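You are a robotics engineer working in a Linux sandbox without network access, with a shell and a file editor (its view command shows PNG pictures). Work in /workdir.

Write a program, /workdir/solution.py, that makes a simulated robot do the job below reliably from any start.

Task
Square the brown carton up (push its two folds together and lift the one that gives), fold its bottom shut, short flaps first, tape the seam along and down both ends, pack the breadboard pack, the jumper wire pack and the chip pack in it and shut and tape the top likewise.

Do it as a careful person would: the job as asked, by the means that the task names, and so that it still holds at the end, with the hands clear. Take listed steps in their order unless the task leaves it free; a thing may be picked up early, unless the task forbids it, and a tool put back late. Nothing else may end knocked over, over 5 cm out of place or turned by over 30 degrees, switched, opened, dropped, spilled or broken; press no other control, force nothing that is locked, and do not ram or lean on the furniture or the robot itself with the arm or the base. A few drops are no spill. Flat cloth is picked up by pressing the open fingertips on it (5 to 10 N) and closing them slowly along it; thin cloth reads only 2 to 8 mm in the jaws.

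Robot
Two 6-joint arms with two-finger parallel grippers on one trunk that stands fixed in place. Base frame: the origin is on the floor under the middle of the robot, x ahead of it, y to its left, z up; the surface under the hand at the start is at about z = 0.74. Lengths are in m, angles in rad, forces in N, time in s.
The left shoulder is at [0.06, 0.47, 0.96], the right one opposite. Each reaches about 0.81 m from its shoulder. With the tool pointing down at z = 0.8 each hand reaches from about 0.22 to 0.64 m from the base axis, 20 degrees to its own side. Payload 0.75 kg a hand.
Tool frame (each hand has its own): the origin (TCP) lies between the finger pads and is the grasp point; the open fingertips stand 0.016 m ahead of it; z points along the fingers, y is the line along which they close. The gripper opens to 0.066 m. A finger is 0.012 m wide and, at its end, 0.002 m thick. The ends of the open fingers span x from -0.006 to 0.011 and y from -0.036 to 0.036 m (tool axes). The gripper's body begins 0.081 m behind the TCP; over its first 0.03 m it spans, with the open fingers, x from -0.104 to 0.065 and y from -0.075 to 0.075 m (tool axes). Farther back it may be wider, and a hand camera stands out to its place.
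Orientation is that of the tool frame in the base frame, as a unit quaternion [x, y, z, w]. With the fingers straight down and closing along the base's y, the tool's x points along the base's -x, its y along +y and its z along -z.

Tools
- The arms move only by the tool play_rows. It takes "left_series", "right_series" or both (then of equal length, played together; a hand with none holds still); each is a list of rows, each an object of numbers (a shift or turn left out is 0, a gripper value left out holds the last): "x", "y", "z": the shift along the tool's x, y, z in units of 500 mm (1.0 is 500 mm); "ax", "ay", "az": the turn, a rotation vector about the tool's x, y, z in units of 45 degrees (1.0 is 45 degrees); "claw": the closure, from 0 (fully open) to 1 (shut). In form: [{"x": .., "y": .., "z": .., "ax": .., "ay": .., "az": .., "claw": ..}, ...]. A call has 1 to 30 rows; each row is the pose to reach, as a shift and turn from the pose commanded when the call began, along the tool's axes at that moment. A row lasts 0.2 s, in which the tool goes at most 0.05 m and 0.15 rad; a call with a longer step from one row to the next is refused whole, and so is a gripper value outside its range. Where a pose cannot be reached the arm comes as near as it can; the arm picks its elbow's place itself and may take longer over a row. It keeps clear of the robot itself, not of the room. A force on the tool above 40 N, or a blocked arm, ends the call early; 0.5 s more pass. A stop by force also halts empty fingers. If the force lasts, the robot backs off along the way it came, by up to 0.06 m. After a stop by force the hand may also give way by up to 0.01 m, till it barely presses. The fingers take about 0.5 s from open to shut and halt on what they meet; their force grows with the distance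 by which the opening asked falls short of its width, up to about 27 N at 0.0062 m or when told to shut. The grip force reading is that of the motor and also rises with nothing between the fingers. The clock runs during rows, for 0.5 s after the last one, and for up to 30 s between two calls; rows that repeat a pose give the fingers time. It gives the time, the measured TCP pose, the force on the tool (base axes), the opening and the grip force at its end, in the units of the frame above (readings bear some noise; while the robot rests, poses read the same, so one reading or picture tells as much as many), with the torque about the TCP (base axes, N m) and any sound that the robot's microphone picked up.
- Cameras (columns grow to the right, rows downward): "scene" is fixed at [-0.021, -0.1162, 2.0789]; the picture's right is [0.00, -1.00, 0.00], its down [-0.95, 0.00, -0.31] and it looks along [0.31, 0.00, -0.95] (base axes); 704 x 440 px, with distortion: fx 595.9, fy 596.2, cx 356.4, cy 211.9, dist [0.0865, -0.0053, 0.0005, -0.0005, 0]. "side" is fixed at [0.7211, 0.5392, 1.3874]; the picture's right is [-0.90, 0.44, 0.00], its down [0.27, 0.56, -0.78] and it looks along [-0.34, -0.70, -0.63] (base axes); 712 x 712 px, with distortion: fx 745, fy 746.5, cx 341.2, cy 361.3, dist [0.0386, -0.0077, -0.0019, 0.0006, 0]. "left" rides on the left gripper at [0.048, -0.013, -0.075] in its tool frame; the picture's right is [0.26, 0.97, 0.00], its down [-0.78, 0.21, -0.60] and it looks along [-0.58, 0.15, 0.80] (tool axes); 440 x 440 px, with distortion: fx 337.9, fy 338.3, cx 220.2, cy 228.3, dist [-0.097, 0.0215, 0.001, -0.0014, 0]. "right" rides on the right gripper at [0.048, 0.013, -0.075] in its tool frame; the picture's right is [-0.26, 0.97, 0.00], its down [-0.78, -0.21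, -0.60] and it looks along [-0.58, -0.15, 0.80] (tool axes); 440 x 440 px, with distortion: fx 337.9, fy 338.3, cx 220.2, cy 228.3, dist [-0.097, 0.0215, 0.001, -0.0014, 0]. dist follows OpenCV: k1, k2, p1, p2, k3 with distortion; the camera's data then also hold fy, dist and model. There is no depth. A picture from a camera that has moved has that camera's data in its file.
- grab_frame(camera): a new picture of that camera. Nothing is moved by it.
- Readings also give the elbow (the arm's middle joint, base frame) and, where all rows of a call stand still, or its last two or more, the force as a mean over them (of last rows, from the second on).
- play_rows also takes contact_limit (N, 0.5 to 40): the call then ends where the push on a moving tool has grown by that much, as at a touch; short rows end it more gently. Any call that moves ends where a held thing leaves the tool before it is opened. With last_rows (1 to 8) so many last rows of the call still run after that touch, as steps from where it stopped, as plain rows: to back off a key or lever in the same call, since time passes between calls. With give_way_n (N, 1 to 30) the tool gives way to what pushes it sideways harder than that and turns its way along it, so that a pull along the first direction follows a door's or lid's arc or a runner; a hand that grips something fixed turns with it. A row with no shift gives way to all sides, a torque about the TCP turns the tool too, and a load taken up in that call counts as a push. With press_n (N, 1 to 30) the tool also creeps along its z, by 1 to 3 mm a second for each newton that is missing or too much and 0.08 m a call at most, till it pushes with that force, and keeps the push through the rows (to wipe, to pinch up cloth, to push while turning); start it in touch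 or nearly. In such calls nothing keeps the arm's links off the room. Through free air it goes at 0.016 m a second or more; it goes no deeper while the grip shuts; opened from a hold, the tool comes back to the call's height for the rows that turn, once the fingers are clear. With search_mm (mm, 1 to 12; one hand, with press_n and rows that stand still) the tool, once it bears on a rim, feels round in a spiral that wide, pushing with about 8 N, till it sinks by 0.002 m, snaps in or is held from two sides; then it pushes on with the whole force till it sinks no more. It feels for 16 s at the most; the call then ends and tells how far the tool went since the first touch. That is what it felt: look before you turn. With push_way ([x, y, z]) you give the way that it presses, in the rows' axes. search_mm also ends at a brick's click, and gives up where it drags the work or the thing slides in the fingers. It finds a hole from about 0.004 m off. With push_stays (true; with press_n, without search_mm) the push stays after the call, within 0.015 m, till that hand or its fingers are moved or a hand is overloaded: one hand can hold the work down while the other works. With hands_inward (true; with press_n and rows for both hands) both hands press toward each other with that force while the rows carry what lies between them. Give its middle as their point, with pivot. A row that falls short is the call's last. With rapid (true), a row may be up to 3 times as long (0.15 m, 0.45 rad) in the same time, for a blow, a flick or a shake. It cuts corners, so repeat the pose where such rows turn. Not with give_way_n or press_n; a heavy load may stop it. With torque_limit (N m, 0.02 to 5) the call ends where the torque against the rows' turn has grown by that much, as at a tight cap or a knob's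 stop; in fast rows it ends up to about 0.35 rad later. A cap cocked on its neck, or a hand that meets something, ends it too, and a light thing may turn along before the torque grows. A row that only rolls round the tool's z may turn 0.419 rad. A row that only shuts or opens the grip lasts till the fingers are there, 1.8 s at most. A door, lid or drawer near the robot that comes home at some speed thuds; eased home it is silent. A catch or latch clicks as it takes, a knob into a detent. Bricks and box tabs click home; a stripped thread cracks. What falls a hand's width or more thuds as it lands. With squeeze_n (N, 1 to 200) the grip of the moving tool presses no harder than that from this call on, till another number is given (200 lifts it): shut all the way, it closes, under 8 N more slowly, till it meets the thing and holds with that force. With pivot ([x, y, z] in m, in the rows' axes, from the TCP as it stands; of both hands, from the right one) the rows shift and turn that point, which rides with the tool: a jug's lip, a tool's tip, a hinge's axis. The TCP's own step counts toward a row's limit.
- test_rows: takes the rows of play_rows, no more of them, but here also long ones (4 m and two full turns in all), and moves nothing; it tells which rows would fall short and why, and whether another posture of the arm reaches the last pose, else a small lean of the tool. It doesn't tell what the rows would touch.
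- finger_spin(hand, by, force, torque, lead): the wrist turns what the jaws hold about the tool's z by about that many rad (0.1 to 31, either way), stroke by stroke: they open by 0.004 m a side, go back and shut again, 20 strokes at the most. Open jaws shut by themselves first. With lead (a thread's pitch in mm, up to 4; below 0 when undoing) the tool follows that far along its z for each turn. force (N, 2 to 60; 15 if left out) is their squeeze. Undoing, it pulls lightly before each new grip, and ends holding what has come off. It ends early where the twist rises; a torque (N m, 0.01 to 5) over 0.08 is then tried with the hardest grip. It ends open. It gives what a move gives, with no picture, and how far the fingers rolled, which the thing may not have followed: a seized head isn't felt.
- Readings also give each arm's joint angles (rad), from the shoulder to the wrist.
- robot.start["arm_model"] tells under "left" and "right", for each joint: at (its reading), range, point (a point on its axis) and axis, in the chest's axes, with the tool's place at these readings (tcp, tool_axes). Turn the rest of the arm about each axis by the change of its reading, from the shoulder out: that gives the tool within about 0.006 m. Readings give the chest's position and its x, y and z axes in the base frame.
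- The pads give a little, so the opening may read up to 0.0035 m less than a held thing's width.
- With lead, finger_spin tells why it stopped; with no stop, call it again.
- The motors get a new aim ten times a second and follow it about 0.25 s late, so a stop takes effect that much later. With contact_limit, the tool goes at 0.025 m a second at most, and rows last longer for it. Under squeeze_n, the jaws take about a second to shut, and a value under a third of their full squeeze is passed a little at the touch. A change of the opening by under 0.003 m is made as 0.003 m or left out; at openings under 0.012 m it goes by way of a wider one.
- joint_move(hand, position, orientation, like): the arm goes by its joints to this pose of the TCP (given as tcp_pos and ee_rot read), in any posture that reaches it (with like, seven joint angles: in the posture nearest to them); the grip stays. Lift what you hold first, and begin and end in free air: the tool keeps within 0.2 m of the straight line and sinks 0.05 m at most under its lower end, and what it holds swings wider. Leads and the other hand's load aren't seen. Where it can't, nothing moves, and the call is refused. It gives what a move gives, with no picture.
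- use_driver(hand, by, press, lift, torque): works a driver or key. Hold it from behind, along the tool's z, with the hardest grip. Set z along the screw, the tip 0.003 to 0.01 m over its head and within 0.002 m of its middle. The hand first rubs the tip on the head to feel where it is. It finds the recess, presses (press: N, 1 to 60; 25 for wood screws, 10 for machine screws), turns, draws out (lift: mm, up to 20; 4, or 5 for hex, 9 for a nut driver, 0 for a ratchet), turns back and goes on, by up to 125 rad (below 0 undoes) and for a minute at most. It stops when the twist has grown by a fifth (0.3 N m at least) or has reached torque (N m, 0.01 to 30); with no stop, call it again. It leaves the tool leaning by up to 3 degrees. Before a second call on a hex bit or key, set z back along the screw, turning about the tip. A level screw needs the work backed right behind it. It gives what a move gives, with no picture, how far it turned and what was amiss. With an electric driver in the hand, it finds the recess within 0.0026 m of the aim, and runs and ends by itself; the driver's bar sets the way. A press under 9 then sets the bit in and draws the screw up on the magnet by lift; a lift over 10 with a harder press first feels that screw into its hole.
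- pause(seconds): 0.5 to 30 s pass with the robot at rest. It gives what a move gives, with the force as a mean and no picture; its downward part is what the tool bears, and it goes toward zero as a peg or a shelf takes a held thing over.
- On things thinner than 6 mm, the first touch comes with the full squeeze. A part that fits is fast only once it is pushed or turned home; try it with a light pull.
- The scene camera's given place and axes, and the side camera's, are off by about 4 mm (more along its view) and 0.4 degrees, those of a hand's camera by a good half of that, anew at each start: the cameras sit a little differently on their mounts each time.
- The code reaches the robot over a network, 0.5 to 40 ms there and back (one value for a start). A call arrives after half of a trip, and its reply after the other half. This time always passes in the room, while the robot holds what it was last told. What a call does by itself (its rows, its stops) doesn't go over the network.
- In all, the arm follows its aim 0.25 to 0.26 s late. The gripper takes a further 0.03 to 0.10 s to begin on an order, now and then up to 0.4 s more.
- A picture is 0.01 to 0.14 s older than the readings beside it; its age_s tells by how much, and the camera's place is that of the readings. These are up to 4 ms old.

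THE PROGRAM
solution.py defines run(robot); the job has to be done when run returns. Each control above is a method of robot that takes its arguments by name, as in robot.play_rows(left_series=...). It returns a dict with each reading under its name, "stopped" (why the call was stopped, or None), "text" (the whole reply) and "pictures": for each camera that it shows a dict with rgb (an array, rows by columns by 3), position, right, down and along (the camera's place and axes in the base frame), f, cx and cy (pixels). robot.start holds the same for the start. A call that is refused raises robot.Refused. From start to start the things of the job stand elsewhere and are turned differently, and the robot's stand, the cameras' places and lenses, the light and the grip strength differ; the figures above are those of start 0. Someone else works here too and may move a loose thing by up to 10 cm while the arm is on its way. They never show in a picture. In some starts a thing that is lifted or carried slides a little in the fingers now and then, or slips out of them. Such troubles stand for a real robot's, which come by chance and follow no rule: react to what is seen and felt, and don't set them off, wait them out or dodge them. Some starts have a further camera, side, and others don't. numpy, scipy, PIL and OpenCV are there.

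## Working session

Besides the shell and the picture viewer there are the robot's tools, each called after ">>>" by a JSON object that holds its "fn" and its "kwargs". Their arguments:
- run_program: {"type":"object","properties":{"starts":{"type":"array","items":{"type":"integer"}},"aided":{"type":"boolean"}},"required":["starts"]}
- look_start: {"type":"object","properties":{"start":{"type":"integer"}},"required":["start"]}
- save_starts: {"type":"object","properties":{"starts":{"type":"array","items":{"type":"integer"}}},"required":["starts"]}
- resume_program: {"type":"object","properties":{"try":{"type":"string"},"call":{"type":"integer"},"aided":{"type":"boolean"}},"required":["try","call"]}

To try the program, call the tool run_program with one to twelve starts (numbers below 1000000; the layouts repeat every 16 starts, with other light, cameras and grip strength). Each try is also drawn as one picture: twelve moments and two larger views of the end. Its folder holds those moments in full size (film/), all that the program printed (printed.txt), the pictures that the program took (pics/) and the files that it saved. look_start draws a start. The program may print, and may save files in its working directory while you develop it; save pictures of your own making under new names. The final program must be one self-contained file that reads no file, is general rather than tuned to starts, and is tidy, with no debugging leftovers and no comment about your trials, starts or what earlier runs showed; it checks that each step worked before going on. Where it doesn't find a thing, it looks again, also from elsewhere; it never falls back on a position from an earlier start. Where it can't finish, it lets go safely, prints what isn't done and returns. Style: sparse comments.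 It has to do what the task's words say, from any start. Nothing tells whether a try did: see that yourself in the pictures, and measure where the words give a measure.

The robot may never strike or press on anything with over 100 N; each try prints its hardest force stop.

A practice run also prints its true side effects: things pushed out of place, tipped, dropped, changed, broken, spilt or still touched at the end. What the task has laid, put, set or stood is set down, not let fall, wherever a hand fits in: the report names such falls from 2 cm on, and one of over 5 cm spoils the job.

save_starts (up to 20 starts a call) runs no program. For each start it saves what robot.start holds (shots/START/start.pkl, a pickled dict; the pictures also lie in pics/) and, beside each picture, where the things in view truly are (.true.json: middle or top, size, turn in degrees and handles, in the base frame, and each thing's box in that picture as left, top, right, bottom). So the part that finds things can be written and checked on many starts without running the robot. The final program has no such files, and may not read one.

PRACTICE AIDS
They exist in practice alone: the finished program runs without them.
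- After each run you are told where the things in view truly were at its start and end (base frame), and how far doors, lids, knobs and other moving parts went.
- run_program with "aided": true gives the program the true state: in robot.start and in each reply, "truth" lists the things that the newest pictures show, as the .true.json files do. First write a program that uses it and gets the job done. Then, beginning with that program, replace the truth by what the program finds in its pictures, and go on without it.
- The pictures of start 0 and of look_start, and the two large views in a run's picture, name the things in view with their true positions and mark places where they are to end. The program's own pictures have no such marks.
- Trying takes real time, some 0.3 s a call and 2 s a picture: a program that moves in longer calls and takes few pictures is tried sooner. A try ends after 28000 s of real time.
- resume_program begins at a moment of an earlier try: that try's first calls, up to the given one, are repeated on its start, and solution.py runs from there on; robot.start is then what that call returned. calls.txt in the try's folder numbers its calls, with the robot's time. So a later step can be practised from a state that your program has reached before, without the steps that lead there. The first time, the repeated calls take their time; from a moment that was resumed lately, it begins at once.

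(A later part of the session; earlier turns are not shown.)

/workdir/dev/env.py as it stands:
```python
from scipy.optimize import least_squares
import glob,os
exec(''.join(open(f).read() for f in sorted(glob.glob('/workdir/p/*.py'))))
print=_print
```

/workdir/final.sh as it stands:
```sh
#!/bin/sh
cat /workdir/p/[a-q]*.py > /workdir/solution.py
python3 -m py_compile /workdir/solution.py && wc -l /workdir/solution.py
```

```bash
cd /workdir; cat runs/106_start72/printed.txt | tail; cut -c1-200 runs/106_start72/dev.txt | tail -70
```

```text
== close2 538
[top] 338,-138 y39 s90 90,90,90,90 T.............. err -0,2,-0 <@580> btf=90 fbf=90 ftf=90 lbf=90 ltf=90 lw=88 rbf=90 rtf=90 | 392,-93,792 y-51 t90 
<gun@583> ('454,-446', 'y10 s0') true 420,-462,769 y9 t0 err 0,-1
roller 2,0,-5
<-141,-47,-52@599> ro 10,-140,-34 sl -0,1,-0 e 5,4,13 P -1,-0,4 w18 | -1,0,0 38
<-124,-47,-52@600> ro 6,-123,-46 sl 0,2,-1 e -1,2,-0 P -2,3,7 w18 | -1,0,0 38
~<-120,-47,-52@601> ro 5,-118,-49 sl -0,1,1 e 1,7,3 P -1,7,6 w21 | -1,0,0 38
snap~<-113,-46,-52@602> ro 5,-117,-55 sl -1,1,4 e -0,3,1 P -2,8,6 w30 | -1,0,0 38
<-110,-34,-52@603> ro 1,-117,-50 sl -4,-2,8 e -2,1,-5 P -2,6,7 w41 | -1,0,0 38
snap~<-109,-20,-52@604> ro 1,-117,-33 sl -6,-4,11 e -0,-0,-2 P -2,6,7 w49 | -1,0,0 38
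<-109,-6,-52@605> ro 2,-117,-17 sl -5,-4,11 e 1,0,1 P -1,4,7 w52 | -1,0,0 38
<-116,24,-28@606> ro 28,-103,35 sl -0,3,2 e 1,1,1 P -3,3,4 w21 | -1,0,0 38
<-82,22,19@608> ro 14,-86,17 sl 0,3,1 e 0,-4,-2 P -1,-1,2 w18 | -1,0,0 38
~<-82,12,18@609> ro 12,-85,13 sl -1,2,2 e 5,4,3 P 2,1,-6 w21 | -1,0,0 38
~<-45,12,14@610> ro 5,-62,12 sl -0,0,2 e 1,-10,2 P 1,1,-8 w24 | -1,0,0 38
~~<30,12,12@616> ro 2,23,12 sl -3,-1,3 e 2,-4,2 P 1,2,-7 w24 | -1,0,0 38
~~<96,12,14@617> ro 7,91,12 sl -2,-1,3 e 3,-1,2 P 2,3,-8 w24 | -1,0,0 38
<120,16,50@618> ro 2,119,10 sl 0,1,-1 e -9,6,-6 P 2,3,4 w18 | -1,0,0 38
<126,0,82@619> ro 7,119,-4 sl 0,0,-1 e 1,-5,1 P 3,5,3 w18 | -1,0,0 38
<124,-9,82@620> ro 6,118,-19 sl -0,1,-1 e -1,-4,-4 P -3,-7,7 w18 | -1,0,0 38
<120,-9,82@621> ro 7,116,-20 sl 1,1,-4 e -0,-6,2 P -2,-7,5 w24 | -1,0,0 38
~<114,-10,82@622> ro 4,116,-27 sl 3,-2,-7 e -0,-4,0 P -2,-10,7 w35 | -1,0,0 38
<111,-21,82@623> ro 5,115,-35 sl 6,-5,-11 e -1,-1,1 P -2,-9,6 w46 | -1,0,0 38
~<109,-34,82@624> ro 11,116,-51 sl 6,-6,-13 e -1,-2,-0 P -2,-9,7 w52 | -1,0,0 38
snap~<108,-47,82@625> ro 17,116,-67 sl 7,-7,-14 e 2,-5,0 P -1,-7,6 w58 | -1,-1,0 38
<130,-38,66@626> ro 19,145,-54 sl 6,-7,-14 e 2,3,2 P 3,4,3 w58 | -1,-1,0 38
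<144,-20,54@627> ro 16,157,-43 sl 7,-8,-14 e 0,-3,-7 P -3,-4,5 w58 | -1,-1,0 38
<144,20,36@628> ro 16,163,9 sl 6,-7,-13 e 0,1,-1 P -3,-4,5 w55 | -1,-1,0 38
snap<144,70,15@629> ro 21,146,68 sl 3,-3,-6 e 1,7,1 P -3,-3,4 w32 | -1,-1,0 38
<-40,100,15@630> ro 15,-18,99 sl 1,-0,-2 e 2,-2,4 P -3,-1,3 w21 | -1,-1,0 38
[top] 338,-138 y39 s90 90,90,90,90 T############## err 0,1,1 <@654> btf=90 ftf=90 ltf=90 lw=88 rbf=90 rtf=90 | 393,-93,792 y-52 t90 
<gun@657> ('466,-448', 'y9 s0') true 432,-464,769 y9 t0 err -1,-1
```

```bash
cd /workdir && ./final.sh && rm -rf dev/p_v3 && cp -r p dev/p_v3 && cp solution.py dev/solution_v3.py && python3 -m pyflakes solution.py 2>/dev/null; grep -n "truth\|DBG\|open(" solution.py | head
```

```text
1892 /workdir/solution.py
```

>>> {"fn": "run_program", "kwargs": {"starts": [80,81,82,83,84,85,86,87,88,89]}}

```text
start 80: the program ran to its end; ended at 923 s after 633 calls; force stops 0; side effects: none; picture: runs/107_start80/film.png
truly, at the start (base frame, m): brown carton middle [0.324, -0.124, 0.742], turned -102.0 degrees; breadboard pack middle [0.595, 0.119, 0.75], turned -38.0 degrees; brown carton inside top [0.28, -0.114, 0.813], turned -102.0 degrees; jumper wire pack middle [0.418, 0.076, 0.753], turned 91.0 degrees; chip pack middle [0.516, -0.049, 0.752], turned 68.0 degrees; brown carton back top flap middle [0.379, -0.279, 0.751], turned to 0.0 degrees (shut 90.0, open 0.0); brown carton back wall middle [0.295, -0.261, 0.751], turned to 178.0 degrees (shut 90.0, open 0.0); brown carton front top flap middle [0.408, -0.142, 0.742], turned to 0.0 degrees (shut 90.0, open 0.0); brown carton left top flap middle [0.411, -0.111, 0.748], turned to 0.0 degrees (shut 90.0, open 0.0); red tape gun middle [0.428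, -0.483, 0.769], turned 2.0 degrees; brown carton left wall middle [0.33, -0.094, 0.748], turned to 2.0 degrees (shut 90.0, open 0.0); brown carton back bottom flap middle [0.21, -0.243, 0.751], turned to 0.0 degrees (shut 90.0, open 0.0); brown carton front bottom flap middle [0.24, -0.106, 0.742], turned to 0.0 degrees (shut 90.0, open 0.0); brown carton left bottom flap middle [0.25, -0.077, 0.748], turned to 0.0 degrees (shut 90.0, open 0.0); carton leaflet middle [0.781, -0.237, 0.873], turned -96.0 degrees
truly, at the end (base frame, m): brown carton middle [0.397, -0.097, 0.792], turned -54.0 degrees; breadboard pack middle [0.356, -0.128, 0.754], turned 36.0 degrees; brown carton inside top [0.339, -0.14, 0.748], turned -54.0 degrees; jumper wire pack middle [0.346, -0.134, 0.777], turned -144.0 degrees; chip pack middle [0.345, -0.132, 0.802], turned -144.0 degrees; brown carton right top flap middle [0.379, -0.195, 0.839], turned to 90.0 degrees (shut 90.0, open 0.0); brown carton back top flap middle [0.312, -0.164, 0.843], turned to 90.0 degrees (shut 90.0, open 0.0); red tape gun middle [0.442, -0.483, 0.769], turned 1.0 degrees; brown carton back wall middle [0.283, -0.185, 0.792], turned to 91.7 degrees (shut 90.0, open 0.0); brown carton right wall middle [0.4, -0.223, 0.792], turned to 88.3 degrees (shut 90.0, open 0.0); brown carton front top flap middle [0.368, -0.118, 0.843], turned to 90.3 degrees (shut 90.0, open 0.0); brown carton left top flap middle [0.302, -0.087, 0.839], turned to 90.0 degrees (shut 90.0, open 0.0); brown carton left wall middle [0.28, -0.059, 0.792], turned to 88.3 degrees (shut 90.0, open 0.0); brown carton back bottom flap middle [0.312, -0.164, 0.742], turned to 90.0 degrees (shut 90.0, open 0.0); red meter lead middle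 [0.57, 0.408, 0.806]; black meter lead middle [0.576, 0.406, 0.806]
truly, parts that move: brown carton back top flap turns from 90 (shut) to 0 (open) degrees: 0 at the start, -0.6 to 90.4 on the way, 90 at the end; brown carton back wall turns from 90 (shut) to 0 (open) degrees: 178 at the start, 45 to 178 on the way, 91.7 at the end; brown carton front top flap turns from 90 (shut) to 0 (open) degrees: 0 at the start, -2 to 90.3 on the way, 90.3 at the end; brown carton left top flap turns from 90 (shut) to 0 (open) degrees: 0 at the start, 0 to 129.9 on the way, 90 at the end; brown carton left wall turns from 90 (shut) to 0 (open) degrees: 2 at the start, 2 to 135 on the way, 88.3 at the end; brown carton back bottom flap turns from 90 (shut) to 0 (open) degrees: 0 at the start, -0.5 to 90.4 on the way, 90 at the end; brown carton front bottom flap turns from 90 (shut) to 0 (open) degrees: 0 at the start, -1 to 90.3 on the way, 90 at the end; brown carton left bottom flap turns from 90 (shut) to 0 (open) degrees: 0 at the start, 0 to 133 on the way, 89.7 at the end
The carton is packed, shut and taped at both ends.

start 81: the program ran to its end; ended at 976 s after 649 calls; force stops 0; side effects: none; picture: runs/107_start81/film.png
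truly, at the start (base frame, m): brown carton middle [0.415, -0.155, 0.742], turned -73.0 degrees; breadboard pack middle [0.439, 0.085, 0.75], turned 136.0 degrees; brown carton inside top [0.373, -0.168, 0.813], turned -73.0 degrees; jumper wire pack middle [0.254, -0.019, 0.753], turned 93.0 degrees; chip pack middle [0.602, 0.031, 0.752], turned -34.0 degrees; brown carton left bottom flap middle [0.327, -0.15, 0.748], turned to 0.0 degrees (shut 90.0, open 0.0); brown carton front bottom flap middle [0.333, -0.18, 0.742], turned to 0.0 degrees (shut 90.0, open 0.0); brown carton back bottom flap middle [0.374, -0.314, 0.751], turned to 0.0 degrees (shut 90.0, open 0.0); brown carton left wall middle [0.406, -0.126, 0.748], turned to 2.0 degrees (shut 90.0, open 0.0); brown carton back wall middle [0.456, -0.288, 0.751], turned to 178.0 degrees (shut 90.0, open 0.0); brown carton left top flap middle [0.485, -0.102, 0.748], turned to 0.0 degrees (shut 90.0, open 0.0); brown carton front top flap middle [0.498, -0.129, 0.742], turned to 0.0 degrees (shut 90.0, open 0.0); brown carton back top flap middle [0.539, -0.263, 0.751], turned to 0.0 degrees (shut 90.0, open 0.0); red tape gun middle [0.521, -0.517, 0.769], turned 12.0 degrees
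truly, at the end (base frame, m): brown carton middle [0.392, -0.097, 0.792], turned -54.0 degrees; breadboard pack middle [0.351, -0.131, 0.755], turned -143.0 degrees; brown carton inside top [0.334, -0.139, 0.748], turned -54.0 degrees; jumper wire pack middle [0.342, -0.133, 0.778], turned -143.0 degrees; chip pack middle [0.332, -0.136, 0.803], turned 38.0 degrees; brown carton right top flap middle [0.373, -0.195, 0.839], turned to 90.0 degrees (shut 90.0, open 0.0); brown carton back top flap middle [0.308, -0.164, 0.843], turned to 89.9 degrees (shut 90.0, open 0.0); brown carton back wall middle [0.279, -0.185, 0.792], turned to 92.2 degrees (shut 90.0, open 0.0); brown carton right wall middle [0.395, -0.223, 0.792], turned to 87.8 degrees (shut 90.0, open 0.0); brown carton front top flap middle [0.363, -0.118, 0.843], turned to 90.3 degrees (shut 90.0, open 0.0); brown carton left top flap middle [0.298, -0.086, 0.839], turned to 90.0 degrees (shut 90.0, open 0.0); brown carton left wall middle [0.276, -0.058, 0.792], turned to 87.8 degrees (shut 90.0, open 0.0); red meter lead middle [0.57, 0.358, 0.806]; red tape gun middle [0.525, -0.52, 0.769], turned 9.0 degrees; black meter lead middle [0.577, 0.356, 0.806]; brown carton back bottom flap middle [0.308, -0.164, 0.742], turned to 90.0 degrees (shut 90.0, open 0.0)
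truly, parts that move: brown carton left bottom flap turns from 90 (shut) to 0 (open) degrees: 0 at the start, 0 to 129.4 on the way, 89.7 at the end; brown carton front bottom flap turns from 90 (shut) to 0 (open) degrees: 0 at the start, -1.2 to 90.3 on the way, 90 at the end; brown carton back bottom flap turns from 90 (shut) to 0 (open) degrees: 0 at the start, -0.5 to 90.3 on the way, 90 at the end; brown carton left wall turns from 90 (shut) to 0 (open) degrees: 2 at the start, 2 to 135 on the way, 87.8 at the end; brown carton back wall turns from 90 (shut) to 0 (open) degrees: 178 at the start, 45 to 178 on the way, 92.2 at the end; brown carton left top flap turns from 90 (shut) to 0 (open) degrees: 0 at the start, 0 to 131.3 on the way, 90 at the end; brown carton front top flap turns from 90 (shut) to 0 (open) degrees: 0 at the start, -2.4 to 90.4 on the way, 90.3 at the end; brown carton back top flap turns from 90 (shut) to 0 (open) degrees: 0 at the start, -1.1 to 90.4 on the way, 89.9 at the end
The carton is packed, shut and taped at both ends.

start 82: the program ran to its end; ended at 1083 s after 738 calls; force stops 3, the hardest at 40 N; side effects: none; picture: runs/107_start82/film.png
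truly, at the start (base frame, m): brown carton middle [0.365, -0.16, 0.742], turned -90.0 degrees; breadboard pack middle [0.525, 0.026, 0.75], turned -21.0 degrees; brown carton inside top [0.32, -0.16, 0.813], turned -90.0 degrees; jumper wire pack middle [0.411, 0.013, 0.753], turned -95.0 degrees; chip pack middle [0.282, -0.017, 0.752], turned -14.0 degrees; brown carton left wall middle [0.365, -0.13, 0.748], turned to 2.0 degrees (shut 90.0, open 0.0); brown carton back wall middle [0.365, -0.3, 0.751], turned to 178.0 degrees (shut 90.0, open 0.0); brown carton left bottom flap middle [0.283, -0.13, 0.748], turned to 0.0 degrees (shut 90.0, open 0.0); brown carton back top flap middle [0.451, -0.3, 0.751], turned to 0.0 degrees (shut 90.0, open 0.0); red tape gun middle [0.414, -0.511, 0.769], turned 10.0 degrees; brown carton left top flap middle [0.447, -0.13, 0.748], turned to 0.0 degrees (shut 90.0, open 0.0); brown carton back bottom flap middle [0.279, -0.3, 0.751], turned to 0.0 degrees (shut 90.0, open 0.0); brown carton front bottom flap middle [0.279, -0.16, 0.742], turned to 0.0 degrees (shut 90.0, open 0.0); brown carton front top flap middle [0.451, -0.16, 0.742], turned to 0.0 degrees (shut 90.0, open 0.0); red meter lead middle [0.57, 0.358, 0.806]; black meter lead middle [0.576, 0.356, 0.806]
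truly, at the end (base frame, m): brown carton middle [0.397, -0.094, 0.792], turned -53.0 degrees; breadboard pack middle [0.354, -0.128, 0.754], turned 39.0 degrees; brown carton inside top [0.34, -0.138, 0.748], turned -53.0 degrees; jumper wire pack middle [0.345, -0.135, 0.777], turned 39.0 degrees; chip pack middle [0.335, -0.137, 0.802], turned 38.0 degrees; brown carton right top flap middle [0.38, -0.193, 0.839], turned to 90.0 degrees (shut 90.0, open 0.0); brown carton back top flap middle [0.314, -0.164, 0.843], turned to 89.9 degrees (shut 90.0, open 0.0); red tape gun middle [0.432, -0.517, 0.769], turned 9.0 degrees; brown carton back wall middle [0.286, -0.186, 0.792], turned to 92.3 degrees (shut 90.0, open 0.0); brown carton right wall middle [0.403, -0.221, 0.792], turned to 87.7 degrees (shut 90.0, open 0.0); brown carton front top flap middle [0.368, -0.116, 0.843], turned to 90.3 degrees (shut 90.0, open 0.0); red meter lead middle [0.57, 0.358, 0.806]; black meter lead middle [0.576, 0.356, 0.806]; brown carton left top flap middle [0.302, -0.086, 0.839], turned to 90.0 degrees (shut 90.0, open 0.0); brown carton left wall middle [0.28, -0.059, 0.792], turned to 87.7 degrees (shut 90.0, open 0.0); brown carton back bottom flap middle [0.314, -0.164, 0.742], turned to 90.0 degrees (shut 90.0, open 0.0)
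truly, parts that move: brown carton left wall turns from 90 (shut) to 0 (open) degrees: 2 at the start, 2 to 135 on the way, 87.7 at the end; brown carton back wall turns from 90 (shut) to 0 (open) degrees: 178 at the start, 45 to 178 on the way, 92.3 at the end; brown carton left bottom flap turns from 90 (shut) to 0 (open) degrees: 0 at the start, 0 to 135.3 on the way, 89.7 at the end; brown carton back top flap turns from 90 (shut) to 0 (open) degrees: 0 at the start, -0.9 to 90.4 on the way, 89.9 at the end; brown carton left top flap turns from 90 (shut) to 0 (open) degrees: 0 at the start, 0 to 133.2 on the way, 90 at the end; brown carton back bottom flap turns from 90 (shut) to 0 (open) degrees: 0 at the start, -0.8 to 90.4 on the way, 90 at the end; brown carton front bottom flap turns from 90 (shut) to 0 (open) degrees: 0 at the start, -0.5 to 90.4 on the way, 90 at the end; brown carton front top flap turns from 90 (shut) to 0 (open) degrees: 0 at the start, -1.3 to 90.4 on the way, 90.3 at the end
Trying again: a move was stopped: stopped in row 1 (left hand): the force on the tool passed its limit at 40 N (the readings are from after the stop); the commanded pose is now the measured one.
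Trying again: a move was stopped: stopped in row 1 (left hand): the force on the tool passed its limit at 40 N (the readings are from after the stop); the commanded pose is now the measured one.
Trying again: a move was stopped: stopped in row 1 (left hand): the force on the tool passed its limit at 40 N (the readings are from after the stop); the commanded pose is now the measured one.
Trying again: a move was stopped: stopped in row 1 (left hand): the held thing left the tool; the commanded pose is now the measured one.
The carton is packed, shut and taped at both ends.

start 83: the program ran to its end; ended at 1127 s after 806 calls; force stops 0; side effects: none; picture: runs/107_start83/film.png
truly, at the start (base frame, m): brown carton middle [0.487, -0.042, 0.742], turned -73.0 degrees; breadboard pack middle [0.524, 0.144, 0.75], turned 2.0 degrees; brown carton inside top [0.444, -0.055, 0.813], turned -73.0 degrees; jumper wire pack middle [0.393, 0.122, 0.753], turned 4.0 degrees; chip pack middle [0.311, 0.037, 0.752], turned -98.0 degrees; brown carton front bottom flap middle [0.404, -0.068, 0.742], turned to 0.0 degrees (shut 90.0, open 0.0); brown carton left bottom flap middle [0.399, -0.038, 0.748], turned to 0.0 degrees (shut 90.0, open 0.0); brown carton back bottom flap middle [0.446, -0.201, 0.751], turned to 0.0 degrees (shut 90.0, open 0.0); brown carton right bottom flap middle [0.459, -0.229, 0.744], turned to -0.0 degrees (shut 90.0, open 0.0); brown carton left wall middle [0.478, -0.013, 0.748], turned to 2.0 degrees (shut 90.0, open 0.0); red meter lead middle [0.57, 0.408, 0.806]; black meter lead middle [0.576, 0.406, 0.806]; brown carton back wall middle [0.529, -0.175, 0.751], turned to 178.0 degrees (shut 90.0, open 0.0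); red meter probe middle [0.596, 0.41, 0.806], turned -90.0 degrees; brown carton right wall middle [0.538, -0.204, 0.744], turned to 2.0 degrees (shut 90.0, open 0.0); brown carton left top flap middle [0.556, 0.011, 0.748], turned to 0.0 degrees (shut 90.0, open 0.0)
truly, at the end (base frame, m): brown carton middle [0.396, -0.094, 0.792], turned -52.0 degrees; breadboard pack middle [0.358, -0.132, 0.755], turned 38.0 degrees; brown carton inside top [0.34, -0.138, 0.748], turned -52.0 degrees; jumper wire pack middle [0.347, -0.133, 0.778], turned 38.0 degrees; chip pack middle [0.347, -0.134, 0.803], turned 39.0 degrees; brown carton back top flap middle [0.315, -0.165, 0.843], turned to 89.9 degrees (shut 90.0, open 0.0); brown carton right top flap middle [0.382, -0.193, 0.839], turned to 90.0 degrees (shut 90.0, open 0.0); brown carton back wall middle [0.287, -0.187, 0.792], turned to 92.3 degrees (shut 90.0, open 0.0); brown carton right wall middle [0.405, -0.22, 0.792], turned to 87.7 degrees (shut 90.0, open 0.0); brown carton front top flap middle [0.368, -0.116, 0.843], turned to 90.3 degrees (shut 90.0, open 0.0); brown carton left top flap middle [0.301, -0.088, 0.839], turned to 90.0 degrees (shut 90.0, open 0.0); brown carton right bottom flap middle [0.382, -0.193, 0.745], turned to 89.7 degrees (shut 90.0, open 0.0); red tape gun middle [0.535, -0.422, 0.769], turned 33.0 degrees; brown carton left wall middle [0.278, -0.061, 0.792], turned to 87.7 degrees (shut 90.0, open 0.0); brown carton back bottom flap middle [0.315, -0.165, 0.742], turned to 90.0 degrees (shut 90.0, open 0.0); red meter lead middle [0.57, 0.408, 0.806]
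truly, parts that move: brown carton front bottom flap turns from 90 (shut) to 0 (open) degrees: 0 at the start, -0.9 to 90.4 on the way, 90 at the end; brown carton left bottom flap turns from 90 (shut) to 0 (open) degrees: 0 at the start, 0 to 135.9 on the way, 89.7 at the end; brown carton back bottom flap turns from 90 (shut) to 0 (open) degrees: 0 at the start, -0.7 to 90.3 on the way, 90 at the end; brown carton right bottom flap turns from 90 (shut) to 0 (open) degrees: -0 at the start, -0 to 130.7 on the way, 89.7 at the end; brown carton left wall turns from 90 (shut) to 0 (open) degrees: 2 at the start, 2 to 135 on the way, 87.7 at the end; brown carton back wall turns from 90 (shut) to 0 (open) degrees: 178 at the start, 45 to 178 on the way, 92.3 at the end; brown carton right wall turns from 90 (shut) to 0 (open) degrees: 2 at the start, 2 to 135 on the way, 87.7 at the end; brown carton left top flap turns from 90 (shut) to 0 (open) degrees: 0 at the start, 0 to 122.5 on the way, 90 at the end
Trying again: the fingers missed the chip pack.
Trying again: a move was stopped: stopped in row 13 (right hand): the held thing left the tool; the commanded pose is now the measured one.
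Trying again: a move was stopped: stopped in row 4 (right hand): the held thing left the tool; the commanded pose is now the measured one.
Trying again: a move was stopped: stopped in row 2 (right hand): the held thing left the tool; the commanded pose is now the measured one.
The carton is packed, shut and taped at both ends.

start 84: the program ran to its end; ended at 899 s after 626 calls; force stops 0; side effects: none; picture: runs/107_start84/film.png
truly, at the start (base frame, m): brown carton middle [0.365, -0.11, 0.742], turned -90.0 degrees; breadboard pack middle [0.568, 0.031, 0.75], turned -20.0 degrees; brown carton inside top [0.32, -0.11, 0.813], turned -90.0 degrees; jumper wire pack middle [0.395, 0.143, 0.753], turned -43.0 degrees; chip pack middle [0.402, 0.057, 0.752], turned -173.0 degrees; brown carton back top flap middle [0.451, -0.25, 0.751], turned to 0.0 degrees (shut 90.0, open 0.0); brown carton back wall middle [0.365, -0.25, 0.751], turned to 178.0 degrees (shut 90.0, open 0.0); red tape gun middle [0.414, -0.461, 0.769], turned 10.0 degrees; brown carton back bottom flap middle [0.279, -0.25, 0.751], turned to 0.0 degrees (shut 90.0, open 0.0); brown carton right bottom flap middle [0.283, -0.28, 0.744], turned to -0.0 degrees (shut 90.0, open 0.0); brown carton front top flap middle [0.451, -0.11, 0.742], turned to 0.0 degrees (shut 90.0, open 0.0); brown carton left top flap middle [0.447, -0.08, 0.748], turned to 0.0 degrees (shut 90.0, open 0.0); brown carton left wall middle [0.365, -0.08, 0.748], turned to 2.0 degrees (shut 90.0, open 0.0); brown carton front bottom flap middle [0.279, -0.11, 0.742], turned to 0.0 degrees (shut 90.0, open 0.0); brown carton left bottom flap middle [0.283, -0.08, 0.748], turned to 0.0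 degrees (shut 90.0, open 0.0); carton leaflet middle [0.799, -0.2, 0.873], turned -90.0 degrees
truly, at the end (base frame, m): brown carton middle [0.396, -0.094, 0.792], turned -54.0 degrees; breadboard pack middle [0.358, -0.124, 0.754], turned 38.0 degrees; brown carton inside top [0.338, -0.136, 0.748], turned -54.0 degrees; jumper wire pack middle [0.343, -0.132, 0.777], turned 36.0 degrees; chip pack middle [0.34, -0.137, 0.802], turned -144.0 degrees; red tape gun middle [0.425, -0.466, 0.769], turned 8.0 degrees; brown carton right top flap middle [0.378, -0.191, 0.839], turned to 90.0 degrees (shut 90.0, open 0.0); brown carton back top flap middle [0.311, -0.16, 0.843], turned to 89.9 degrees (shut 90.0, open 0.0); brown carton back wall middle [0.282, -0.182, 0.792], turned to 91.5 degrees (shut 90.0, open 0.0); brown carton right wall middle [0.4, -0.22, 0.792], turned to 88.5 degrees (shut 90.0, open 0.0); brown carton front top flap middle [0.367, -0.115, 0.843], turned to 90.3 degrees (shut 90.0, open 0.0); brown carton left top flap middle [0.301, -0.084, 0.839], turned to 90.0 degrees (shut 90.0, open 0.0); brown carton left wall middle [0.279, -0.056, 0.792], turned to 88.5 degrees (shut 90.0, open 0.0); brown carton right bottom flap middle [0.378, -0.191, 0.745], turned to 89.7 degrees (shut 90.0, open 0.0); red meter lead middle [0.57, 0.408, 0.806]; brown carton back bottom flap middle [0.311, -0.16, 0.742], turned to 90.0 degrees (shut 90.0, open 0.0)
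truly, parts that move: brown carton back top flap turns from 90 (shut) to 0 (open) degrees: 0 at the start, -0.6 to 90.3 on the way, 89.9 at the end; brown carton back wall turns from 90 (shut) to 0 (open) degrees: 178 at the start, 45 to 178 on the way, 91.5 at the end; brown carton back bottom flap turns from 90 (shut) to 0 (open) degrees: 0 at the start, -0.3 to 90.3 on the way, 90 at the end; brown carton right bottom flap turns from 90 (shut) to 0 (open) degrees: -0 at the start, -0 to 133.1 on the way, 89.7 at the end; brown carton front top flap turns from 90 (shut) to 0 (open) degrees: 0 at the start, -1.3 to 90.4 on the way, 90.3 at the end; brown carton left top flap turns from 90 (shut) to 0 (open) degrees: 0 at the start, 0 to 130.9 on the way, 90 at the end; brown carton left wall turns from 90 (shut) to 0 (open) degrees: 2 at the start, 2 to 135 on the way, 88.5 at the end; brown carton front bottom flap turns from 90 (shut) to 0 (open) degrees: 0 at the start, -1.4 to 90.4 on the way, 90 at the end
The carton is packed, shut and taped at both ends.

start 85: the program ran to its end; ended at 978 s after 660 calls; force stops 0; side effects: none; picture: runs/107_start85/film.png
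truly, at the start (base frame, m): brown carton middle [0.49, -0.1, 0.742], turned -86.0 degrees; breadboard pack middle [0.521, 0.138, 0.75], turned -119.0 degrees; brown carton inside top [0.445, -0.103, 0.813], turned -86.0 degrees; jumper wire pack middle [0.341, 0.159, 0.753], turned 166.0 degrees; chip pack middle [0.329, 0.044, 0.752], turned -71.0 degrees; brown carton left bottom flap middle [0.405, -0.076, 0.748], turned to 0.0 degrees (shut 90.0, open 0.0); brown carton front bottom flap middle [0.404, -0.106, 0.742], turned to 0.0 degrees (shut 90.0, open 0.0); brown carton back bottom flap middle [0.414, -0.246, 0.751], turned to 0.0 degrees (shut 90.0, open 0.0); brown carton left wall middle [0.487, -0.069, 0.748], turned to 2.0 degrees (shut 90.0, open 0.0); brown carton right bottom flap middle [0.42, -0.275, 0.744], turned to -0.0 degrees (shut 90.0, open 0.0); brown carton back wall middle [0.5, -0.239, 0.751], turned to 178.0 degrees (shut 90.0, open 0.0); brown carton right wall middle [0.503, -0.269, 0.744], turned to 2.0 degrees (shut 90.0, open 0.0); brown carton left top flap middle [0.57, -0.063, 0.748], turned to 0.0 degrees (shut 90.0, open 0.0); brown carton front top flap middle [0.576, -0.093, 0.742], turned to 0.0 degrees (shut 90.0, open 0.0); brown carton back top flap middle [0.586, -0.233, 0.751], turned to 0.0 degrees (shut 90.0, open 0.0); brown carton right top flap middle [0.585, -0.263, 0.744], turned to -0.0 degrees (shut 90.0, open 0.0)
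truly, at the end (base frame, m): brown carton middle [0.393, -0.094, 0.792], turned -52.0 degrees; jumper wire pack middle [0.345, -0.13, 0.776], turned -142.0 degrees; chip pack middle [0.344, -0.132, 0.801], turned 38.0 degrees; brown carton back top flap middle [0.311, -0.164, 0.843], turned to 89.9 degrees (shut 90.0, open 0.0); brown carton right top flap middle [0.378, -0.193, 0.839], turned to 90.0 degrees (shut 90.0, open 0.0); brown carton back wall middle [0.282, -0.186, 0.792], turned to 91.8 degrees (shut 90.0, open 0.0); brown carton right wall middle [0.4, -0.221, 0.792], turned to 88.2 degrees (shut 90.0, open 0.0); red tape gun middle [0.505, -0.432, 0.769], turned 28.0 degrees; brown carton front top flap middle [0.365, -0.116, 0.843], turned to 90.3 degrees (shut 90.0, open 0.0); brown carton left top flap middle [0.298, -0.087, 0.839], turned to 90.0 degrees (shut 90.0, open 0.0); brown carton right bottom flap middle [0.378, -0.193, 0.745], turned to 89.7 degrees (shut 90.0, open 0.0); brown carton left wall middle [0.275, -0.06, 0.792], turned to 88.2 degrees (shut 90.0, open 0.0); brown carton back bottom flap middle [0.311, -0.164, 0.742], turned to 90.0 degrees (shut 90.0, open 0.0); red meter lead middle [0.57, 0.408, 0.806]; black meter lead middle [0.577, 0.406, 0.806]
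truly, parts that move: brown carton left bottom flap turns from 90 (shut) to 0 (open) degrees: 0 at the start, 0 to 130.3 on the way, 89.7 at the end; brown carton front bottom flap turns from 90 (shut) to 0 (open) degrees: 0 at the start, -0.7 to 90.3 on the way, 90 at the end; brown carton back bottom flap turns from 90 (shut) to 0 (open) degrees: 0 at the start, -0.6 to 90.4 on the way, 90 at the end; brown carton left wall turns from 90 (shut) to 0 (open) degrees: 2 at the start, 2 to 135 on the way, 88.2 at the end; brown carton right bottom flap turns from 90 (shut) to 0 (open) degrees: -0 at the start, -0 to 132.8 on the way, 89.7 at the end; brown carton back wall turns from 90 (shut) to 0 (open) degrees: 178 at the start, 45 to 178 on the way, 91.8 at the end; brown carton right wall turns from 90 (shut) to 0 (open) degrees: 2 at the start, 2 to 135 on the way, 88.2 at the end; brown carton left top flap turns from 90 (shut) to 0 (open) degrees: 0 at the start, 0 to 124.1 on the way, 90 at the end
Trying again: a move was stopped: stopped in row 30 (right hand): the held thing left the tool; the commanded pose is now the measured one.
The carton is packed, shut and taped at both ends.

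start 86: the program ran to its end; ended at 991 s after 670 calls; force stops 0; side effects: none; picture: runs/107_start86/film.png
truly, at the start (base frame, m): brown carton middle [0.311, -0.117, 0.742], turned -91.0 degrees; breadboard pack middle [0.513, 0.094, 0.75], turned -108.0 degrees; brown carton inside top [0.267, -0.116, 0.813], turned -91.0 degrees; jumper wire pack middle [0.334, 0.111, 0.753], turned 100.0 degrees; chip pack middle [0.224, 0.051, 0.752], turned 103.0 degrees; brown carton back top flap middle [0.395, -0.259, 0.751], turned to 0.0 degrees (shut 90.0, open 0.0); brown carton front top flap middle [0.398, -0.119, 0.742], turned to 0.0 degrees (shut 90.0, open 0.0); brown carton left top flap middle [0.394, -0.089, 0.748], turned to 0.0 degrees (shut 90.0, open 0.0); brown carton back wall middle [0.308, -0.257, 0.751], turned to 178.0 degrees (shut 90.0, open 0.0); brown carton left wall middle [0.312, -0.087, 0.748], turned to 2.0 degrees (shut 90.0, open 0.0); brown carton back bottom flap middle [0.222, -0.255, 0.751], turned to 0.0 degrees (shut 90.0, open 0.0); brown carton front bottom flap middle [0.225, -0.115, 0.742], turned to 0.0 degrees (shut 90.0, open 0.0); brown carton left bottom flap middle [0.23, -0.085, 0.748], turned to 0.0 degrees (shut 90.0, open 0.0); red tape gun middle [0.502, -0.425, 0.769], turned 23.0 degrees
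truly, at the end (base frame, m): brown carton middle [0.398, -0.096, 0.792], turned -52.0 degrees; breadboard pack middle [0.357, -0.133, 0.755], turned 38.0 degrees; brown carton inside top [0.341, -0.14, 0.748], turned -52.0 degrees; jumper wire pack middle [0.348, -0.133, 0.778], turned -142.0 degrees; chip pack middle [0.349, -0.129, 0.803], turned -142.0 degrees; brown carton back top flap middle [0.315, -0.166, 0.843], turned to 89.9 degrees (shut 90.0, open 0.0); brown carton right top flap middle [0.382, -0.195, 0.839], turned to 90.0 degrees (shut 90.0, open 0.0); brown carton back wall middle [0.287, -0.188, 0.792], turned to 92.3 degrees (shut 90.0, open 0.0); brown carton right wall middle [0.405, -0.223, 0.792], turned to 87.7 degrees (shut 90.0, open 0.0); red tape gun middle [0.502, -0.427, 0.769], turned 21.0 degrees; brown carton front top flap middle [0.369, -0.118, 0.843], turned to 90.3 degrees (shut 90.0, open 0.0); brown carton left top flap middle [0.303, -0.089, 0.839], turned to 90.0 degrees (shut 90.0, open 0.0); brown carton left wall middle [0.28, -0.062, 0.792], turned to 87.7 degrees (shut 90.0, open 0.0); brown carton back bottom flap middle [0.315, -0.166, 0.742], turned to 90.0 degrees (shut 90.0, open 0.0); red meter lead middle [0.57, 0.408, 0.806]; black meter lead middle [0.577, 0.406, 0.806]
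truly, parts that move: brown carton back top flap turns from 90 (shut) to 0 (open) degrees: 0 at the start, -0.7 to 90.3 on the way, 89.9 at the end; brown carton front top flap turns from 90 (shut) to 0 (open) degrees: 0 at the start, -0.4 to 90.4 on the way, 90.3 at the end; brown carton left top flap turns from 90 (shut) to 0 (open) degrees: 0 at the start, 0 to 121.1 on the way, 90 at the end; brown carton back wall turns from 90 (shut) to 0 (open) degrees: 178 at the start, 45 to 178 on the way, 92.3 at the end; brown carton left wall turns from 90 (shut) to 0 (open) degrees: 2 at the start, 2 to 135 on the way, 87.7 at the end; brown carton back bottom flap turns from 90 (shut) to 0 (open) degrees: 0 at the start, -0.9 to 90.4 on the way, 90 at the end; brown carton front bottom flap turns from 90 (shut) to 0 (open) degrees: 0 at the start, -0.8 to 90.3 on the way, 90 at the end; brown carton left bottom flap turns from 90 (shut) to 0 (open) degrees: 0 at the start, 0 to 133.4 on the way, 89.7 at the end
Trying again: a move was stopped: stopped in row 30 (right hand): the held thing left the tool; the commanded pose is now the measured one.
The carton is packed, shut and taped at both ends.

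start 87: the program ran to its end; ended at 945 s after 647 calls; force stops 0; side effects: none; picture: runs/107_start87/film.png
truly, at the start (base frame, m): brown carton middle [0.362, -0.149, 0.742], turned -113.0 degrees; breadboard pack middle [0.525, -0.008, 0.75], turned -11.0 degrees; brown carton inside top [0.321, -0.132, 0.813], turned -113.0 degrees; jumper wire pack middle [0.411, 0.019, 0.753], turned -162.0 degrees; chip pack middle [0.388, 0.096, 0.752], turned 8.0 degrees; brown carton back top flap middle [0.386, -0.312, 0.751], turned to 0.0 degrees (shut 90.0, open 0.0); brown carton back wall middle [0.307, -0.278, 0.751], turned to 178.0 degrees (shut 90.0, open 0.0); red tape gun middle [0.499, -0.485, 0.769], turned 15.0 degrees; brown carton left bottom flap middle [0.298, -0.089, 0.748], turned to 0.0 degrees (shut 90.0, open 0.0); brown carton front top flap middle [0.441, -0.184, 0.742], turned to 0.0 degrees (shut 90.0, open 0.0); brown carton left wall middle [0.374, -0.122, 0.748], turned to 2.0 degrees (shut 90.0, open 0.0); brown carton left top flap middle [0.45, -0.154, 0.748], turned to 0.0 degrees (shut 90.0, open 0.0); brown carton front bottom flap middle [0.283, -0.115, 0.742], turned to 0.0 degrees (shut 90.0, open 0.0); brown carton back bottom flap middle [0.227, -0.243, 0.751], turned to 0.0 degrees (shut 90.0, open 0.0); red meter lead middle [0.57, 0.358, 0.806]; black meter lead middle [0.576, 0.356, 0.806]
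truly, at the end (base frame, m): brown carton middle [0.397, -0.093, 0.792], turned -53.0 degrees; breadboard pack middle [0.357, -0.126, 0.753], turned 38.0 degrees; brown carton inside top [0.34, -0.136, 0.748], turned -53.0 degrees; jumper wire pack middle [0.347, -0.132, 0.776], turned -143.0 degrees; chip pack middle [0.348, -0.132, 0.801], turned 37.0 degrees; brown carton back top flap middle [0.314, -0.162, 0.843], turned to 90.0 degrees (shut 90.0, open 0.0); brown carton right top flap middle [0.381, -0.191, 0.839], turned to 90.0 degrees (shut 90.0, open 0.0); brown carton back wall middle [0.286, -0.184, 0.792], turned to 92.1 degrees (shut 90.0, open 0.0); brown carton right wall middle [0.403, -0.219, 0.792], turned to 87.9 degrees (shut 90.0, open 0.0); red tape gun middle [0.506, -0.485, 0.769], turned 15.0 degrees; brown carton front top flap middle [0.369, -0.114, 0.843], turned to 90.3 degrees (shut 90.0, open 0.0); red meter lead middle [0.57, 0.358, 0.806]; brown carton left top flap middle [0.302, -0.085, 0.839], turned to 90.0 degrees (shut 90.0, open 0.0); brown carton left wall middle [0.28, -0.057, 0.792], turned to 87.9 degrees (shut 90.0, open 0.0); black meter lead middle [0.576, 0.356, 0.806]; brown carton back bottom flap middle [0.314, -0.162, 0.742], turned to 90.0 degrees (shut 90.0, open 0.0)
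truly, parts that move: brown carton back top flap turns from 90 (shut) to 0 (open) degrees: 0 at the start, -0.9 to 90.3 on the way, 90 at the end; brown carton back wall turns from 90 (shut) to 0 (open) degrees: 178 at the start, 45 to 178 on the way, 92.1 at the end; brown carton left bottom flap turns from 90 (shut) to 0 (open) degrees: 0 at the start, 0 to 128 on the way, 89.7 at the end; brown carton front top flap turns from 90 (shut) to 0 (open) degrees: 0 at the start, -2.8 to 90.4 on the way, 90.3 at the end; brown carton left wall turns from 90 (shut) to 0 (open) degrees: 2 at the start, 2 to 135 on the way, 87.9 at the end; brown carton left top flap turns from 90 (shut) to 0 (open) degrees: 0 at the start, 0 to 131.2 on the way, 90 at the end; brown carton front bottom flap turns from 90 (shut) to 0 (open) degrees: 0 at the start, -0.6 to 90.3 on the way, 90 at the end; brown carton back bottom flap turns from 90 (shut) to 0 (open) degrees: 0 at the start, -0.4 to 90.4 on the way, 90 at the end
Trying again: a move was stopped: stopped in row 29 (right hand): the held thing left the tool; the commanded pose is now the measured one.
The carton is packed, shut and taped at both ends.

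start 88: the program ran to its end; ended at 893 s after 632 calls; force stops 0; side effects: none; picture: runs/107_start88/film.png
truly, at the start (base frame, m): brown carton middle [0.365, -0.11, 0.742], turned -90.0 degrees; breadboard pack middle [0.532, 0.141, 0.75], turned 54.0 degrees; brown carton inside top [0.32, -0.11, 0.813], turned -90.0 degrees; jumper wire pack middle [0.375, 0.053, 0.753], turned -130.0 degrees; chip pack middle [0.423, 0.187, 0.752], turned 165.0 degrees; brown carton back wall middle [0.365, -0.25, 0.751], turned to 178.0 degrees (shut 90.0, open 0.0); brown carton back top flap middle [0.451, -0.25, 0.751], turned to 0.0 degrees (shut 90.0, open 0.0); brown carton back bottom flap middle [0.279, -0.25, 0.751], turned to 0.0 degrees (shut 90.0, open 0.0); brown carton left wall middle [0.365, -0.08, 0.748], turned to 2.0 degrees (shut 90.0, open 0.0); brown carton front top flap middle [0.451, -0.11, 0.742], turned to 0.0 degrees (shut 90.0, open 0.0); brown carton front bottom flap middle [0.279, -0.11, 0.742], turned to 0.0 degrees (shut 90.0, open 0.0); brown carton left top flap middle [0.447, -0.08, 0.748], turned to 0.0 degrees (shut 90.0, open 0.0); brown carton left bottom flap middle [0.283, -0.08, 0.748], turned to 0.0 degrees (shut 90.0, open 0.0); red tape gun middle [0.414, -0.461, 0.769], turned 10.0 degrees; red meter lead middle [0.57, 0.408, 0.806]; black meter lead middle [0.577, 0.406, 0.806]
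truly, at the end (base frame, m): brown carton middle [0.399, -0.095, 0.792], turned -52.0 degrees; breadboard pack middle [0.362, -0.127, 0.754], turned 39.0 degrees; brown carton inside top [0.343, -0.139, 0.748], turned -52.0 degrees; jumper wire pack middle [0.351, -0.132, 0.777], turned -141.0 degrees; chip pack middle [0.347, -0.136, 0.802], turned -142.0 degrees; red tape gun middle [0.419, -0.465, 0.769], turned 9.0 degrees; brown carton back top flap middle [0.316, -0.164, 0.843], turned to 90.0 degrees (shut 90.0, open 0.0); brown carton right top flap middle [0.384, -0.193, 0.839], turned to 90.0 degrees (shut 90.0, open 0.0); brown carton back wall middle [0.288, -0.186, 0.792], turned to 91.5 degrees (shut 90.0, open 0.0); brown carton right wall middle [0.406, -0.22, 0.792], turned to 88.5 degrees (shut 90.0, open 0.0); brown carton front top flap middle [0.371, -0.117, 0.843], turned to 90.3 degrees (shut 90.0, open 0.0); brown carton left top flap middle [0.303, -0.088, 0.839], turned to 90.0 degrees (shut 90.0, open 0.0); brown carton left wall middle [0.281, -0.06, 0.792], turned to 88.5 degrees (shut 90.0, open 0.0); brown carton back bottom flap middle [0.316, -0.164, 0.742], turned to 90.0 degrees (shut 90.0, open 0.0); red meter lead middle [0.57, 0.408, 0.806]; black meter lead middle [0.577, 0.406, 0.806]
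truly, parts that move: brown carton back wall turns from 90 (shut) to 0 (open) degrees: 178 at the start, 45 to 178 on the way, 91.5 at the end; brown carton back top flap turns from 90 (shut) to 0 (open) degrees: 0 at the start, -0.8 to 90.4 on the way, 90 at the end; brown carton back bottom flap turns from 90 (shut) to 0 (open) degrees: 0 at the start, -1 to 90.4 on the way, 90 at the end; brown carton left wall turns from 90 (shut) to 0 (open) degrees: 2 at the start, 2 to 135 on the way, 88.5 at the end; brown carton front top flap turns from 90 (shut) to 0 (open) degrees: 0 at the start, -1.3 to 90.4 on the way, 90.3 at the end; brown carton front bottom flap turns from 90 (shut) to 0 (open) degrees: 0 at the start, -0.7 to 90.3 on the way, 90 at the end; brown carton left top flap turns from 90 (shut) to 0 (open) degrees: 0 at the start, 0 to 131.5 on the way, 90 at the end; brown carton left bottom flap turns from 90 (shut) to 0 (open) degrees: 0 at the start, 0 to 129.1 on the way, 89.7 at the end
The carton is packed, shut and taped at both ends.

start 89: the program ran to its end; ended at 901 s after 631 calls; force stops 0; side effects: none; picture: runs/107_start89/film.png
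truly, at the start (base frame, m): brown carton middle [0.391, -0.126, 0.742], turned -111.0 degrees; breadboard pack middle [0.5, 0.091, 0.75], turned 93.0 degrees; brown carton inside top [0.349, -0.11, 0.813], turned -111.0 degrees; jumper wire pack middle [0.336, 0.135, 0.753], turned 163.0 degrees; chip pack middle [0.281, 0.057, 0.752], turned 18.0 degrees; brown carton left bottom flap middle [0.324, -0.069, 0.748], turned to 0.0 degrees (shut 90.0, open 0.0); brown carton front bottom flap middle [0.31, -0.095, 0.742], turned to 0.0 degrees (shut 90.0, open 0.0); brown carton left wall middle [0.401, -0.098, 0.748], turned to 2.0 degrees (shut 90.0, open 0.0); brown carton back bottom flap middle [0.261, -0.226, 0.751], turned to 0.0 degrees (shut 90.0, open 0.0); brown carton back wall middle [0.341, -0.257, 0.751], turned to 178.0 degrees (shut 90.0, open 0.0); brown carton left top flap middle [0.479, -0.127, 0.748], turned to 0.0 degrees (shut 90.0, open 0.0); brown carton front top flap middle [0.472, -0.156, 0.742], turned to 0.0 degrees (shut 90.0, open 0.0); brown carton back top flap middle [0.422, -0.287, 0.751], turned to 0.0 degrees (shut 90.0, open 0.0); carton leaflet middle [0.669, -0.104, 0.873], turned -86.0 degrees; red meter lead middle [0.57, 0.408, 0.806]; black meter lead middle [0.577, 0.406, 0.806]
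truly, at the end (base frame, m): brown carton middle [0.398, -0.093, 0.792], turned -52.0 degrees; breadboard pack middle [0.36, -0.125, 0.754], turned -142.0 degrees; brown carton inside top [0.341, -0.137, 0.748], turned -52.0 degrees; jumper wire pack middle [0.351, -0.132, 0.777], turned -143.0 degrees; chip pack middle [0.346, -0.134, 0.802], turned 38.0 degrees; red tape gun middle [0.435, -0.504, 0.769], turned 9.0 degrees; brown carton back top flap middle [0.315, -0.163, 0.843], turned to 89.9 degrees (shut 90.0, open 0.0); brown carton right top flap middle [0.382, -0.192, 0.839], turned to 90.0 degrees (shut 90.0, open 0.0); brown carton back wall middle [0.287, -0.184, 0.792], turned to 91.9 degrees (shut 90.0, open 0.0); brown carton right wall middle [0.405, -0.219, 0.792], turned to 88.1 degrees (shut 90.0, open 0.0); brown carton front top flap middle [0.37, -0.115, 0.843], turned to 90.3 degrees (shut 90.0, open 0.0); brown carton left top flap middle [0.303, -0.086, 0.839], turned to 90.0 degrees (shut 90.0, open 0.0); brown carton left wall middle [0.28, -0.058, 0.792], turned to 88.1 degrees (shut 90.0, open 0.0); brown carton back bottom flap middle [0.315, -0.163, 0.742], turned to 90.0 degrees (shut 90.0, open 0.0); red meter lead middle [0.57, 0.408, 0.806]; black meter lead middle [0.577, 0.406, 0.806]
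truly, parts that move: brown carton left bottom flap turns from 90 (shut) to 0 (open) degrees: 0 at the start, 0 to 130.1 on the way, 89.7 at the end; brown carton front bottom flap turns from 90 (shut) to 0 (open) degrees: 0 at the start, -0.5 to 90.3 on the way, 90 at the end; brown carton left wall turns from 90 (shut) to 0 (open) degrees: 2 at the start, 2 to 135 on the way, 88.1 at the end; brown carton back bottom flap turns from 90 (shut) to 0 (open) degrees: 0 at the start, -0.8 to 90.3 on the way, 90 at the end; brown carton back wall turns from 90 (shut) to 0 (open) degrees: 178 at the start, 45 to 178 on the way, 91.9 at the end; brown carton left top flap turns from 90 (shut) to 0 (open) degrees: 0 at the start, 0 to 130 on the way, 90 at the end; brown carton front top flap turns from 90 (shut) to 0 (open) degrees: 0 at the start, -2.5 to 90.3 on the way, 90.3 at the end; brown carton back top flap turns from 90 (shut) to 0 (open) degrees: 0 at the start, -0.5 to 90.4 on the way, 89.9 at the end
Trying again: a move was stopped: out of reach.
The carton is packed, shut and taped at both ends.
```

```bash
cd /workdir; ls runs/107_start82 runs/107_start82/film; ls runs/107_start82/pics | wc -l; grep -n -i "stop\|force on" runs/107_start82/calls.txt | cut -c1-260 | head -20; sed -n 1,5p runs/107_start82/calls.txt | cut -c1-250; cat dev/up.py; cat dev/mont.py
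```

```text
runs/107_start82:
calls.txt
film
film.png
pics
printed.txt
solution.py

runs/107_start82/film:
00_0s.png
01_132s.png
02_342s.png
03_559s.png
04_674s.png
05_739s.png
06_794s.png
07_844s.png
08_920s.png
09_975s.png
10_1066s.png
11_1083s.png
304
1 1.9 s joint_move
2 3.3 s joint_move
3 3.3 s grab_frame
4 6.5 s play_rows
5 6.5 s grab_frame
# unaided runs: pic(run,start,n,cam) -> picture dict
import json,glob
exec(open('/workdir/dev/env.py').read())
from PIL import Image
def pic(path):
    d=json.load(open(path[:-4]+'.json')); d=d.get('camera_data',d); d['rgb']=np.array(Image.open(path).convert('RGB')); return d
def upic(run,start,n):
    return pic(glob.glob(f'/workdir/runs/{run:03d}_start{start}/pics/{n:03d}_*.png')[0])
import sys,glob,cv2,numpy as np
def mont(files,out,cols=3,w=440):
    ims=[]
    for f in files:
        i=cv2.imread(f) if isinstance(f,str) else f
        i=cv2.resize(i,(w,int(i.shape[0]*w/i.shape[1])),interpolation=cv2.INTER_AREA if i.shape[1]>w else cv2.INTER_CUBIC)
        if isinstance(f,str): cv2.putText(i,f.split('/')[-1][:-4],(3,12),0,0.45,(0,255,255),1)
        ims.append(i)
    rows=[]
    for k in range(0,len(ims),cols):
        r=ims[k:k+cols]; h=max(i.shape[0] for i in r)
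        r=[np.pad(i,((0,h-i.shape[0]),(0,0),(0,0))) for i in r]+[np.zeros((h,w,3),np.uint8)]*(cols-len(r))
        rows.append(np.hstack(r))
    cv2.imwrite(out,np.vstack(rows))
if __name__=='__main__':
    mont(sys.argv[3:],'/workdir/v/m.png',int(sys.argv[1]),int(sys.argv[2]))
```

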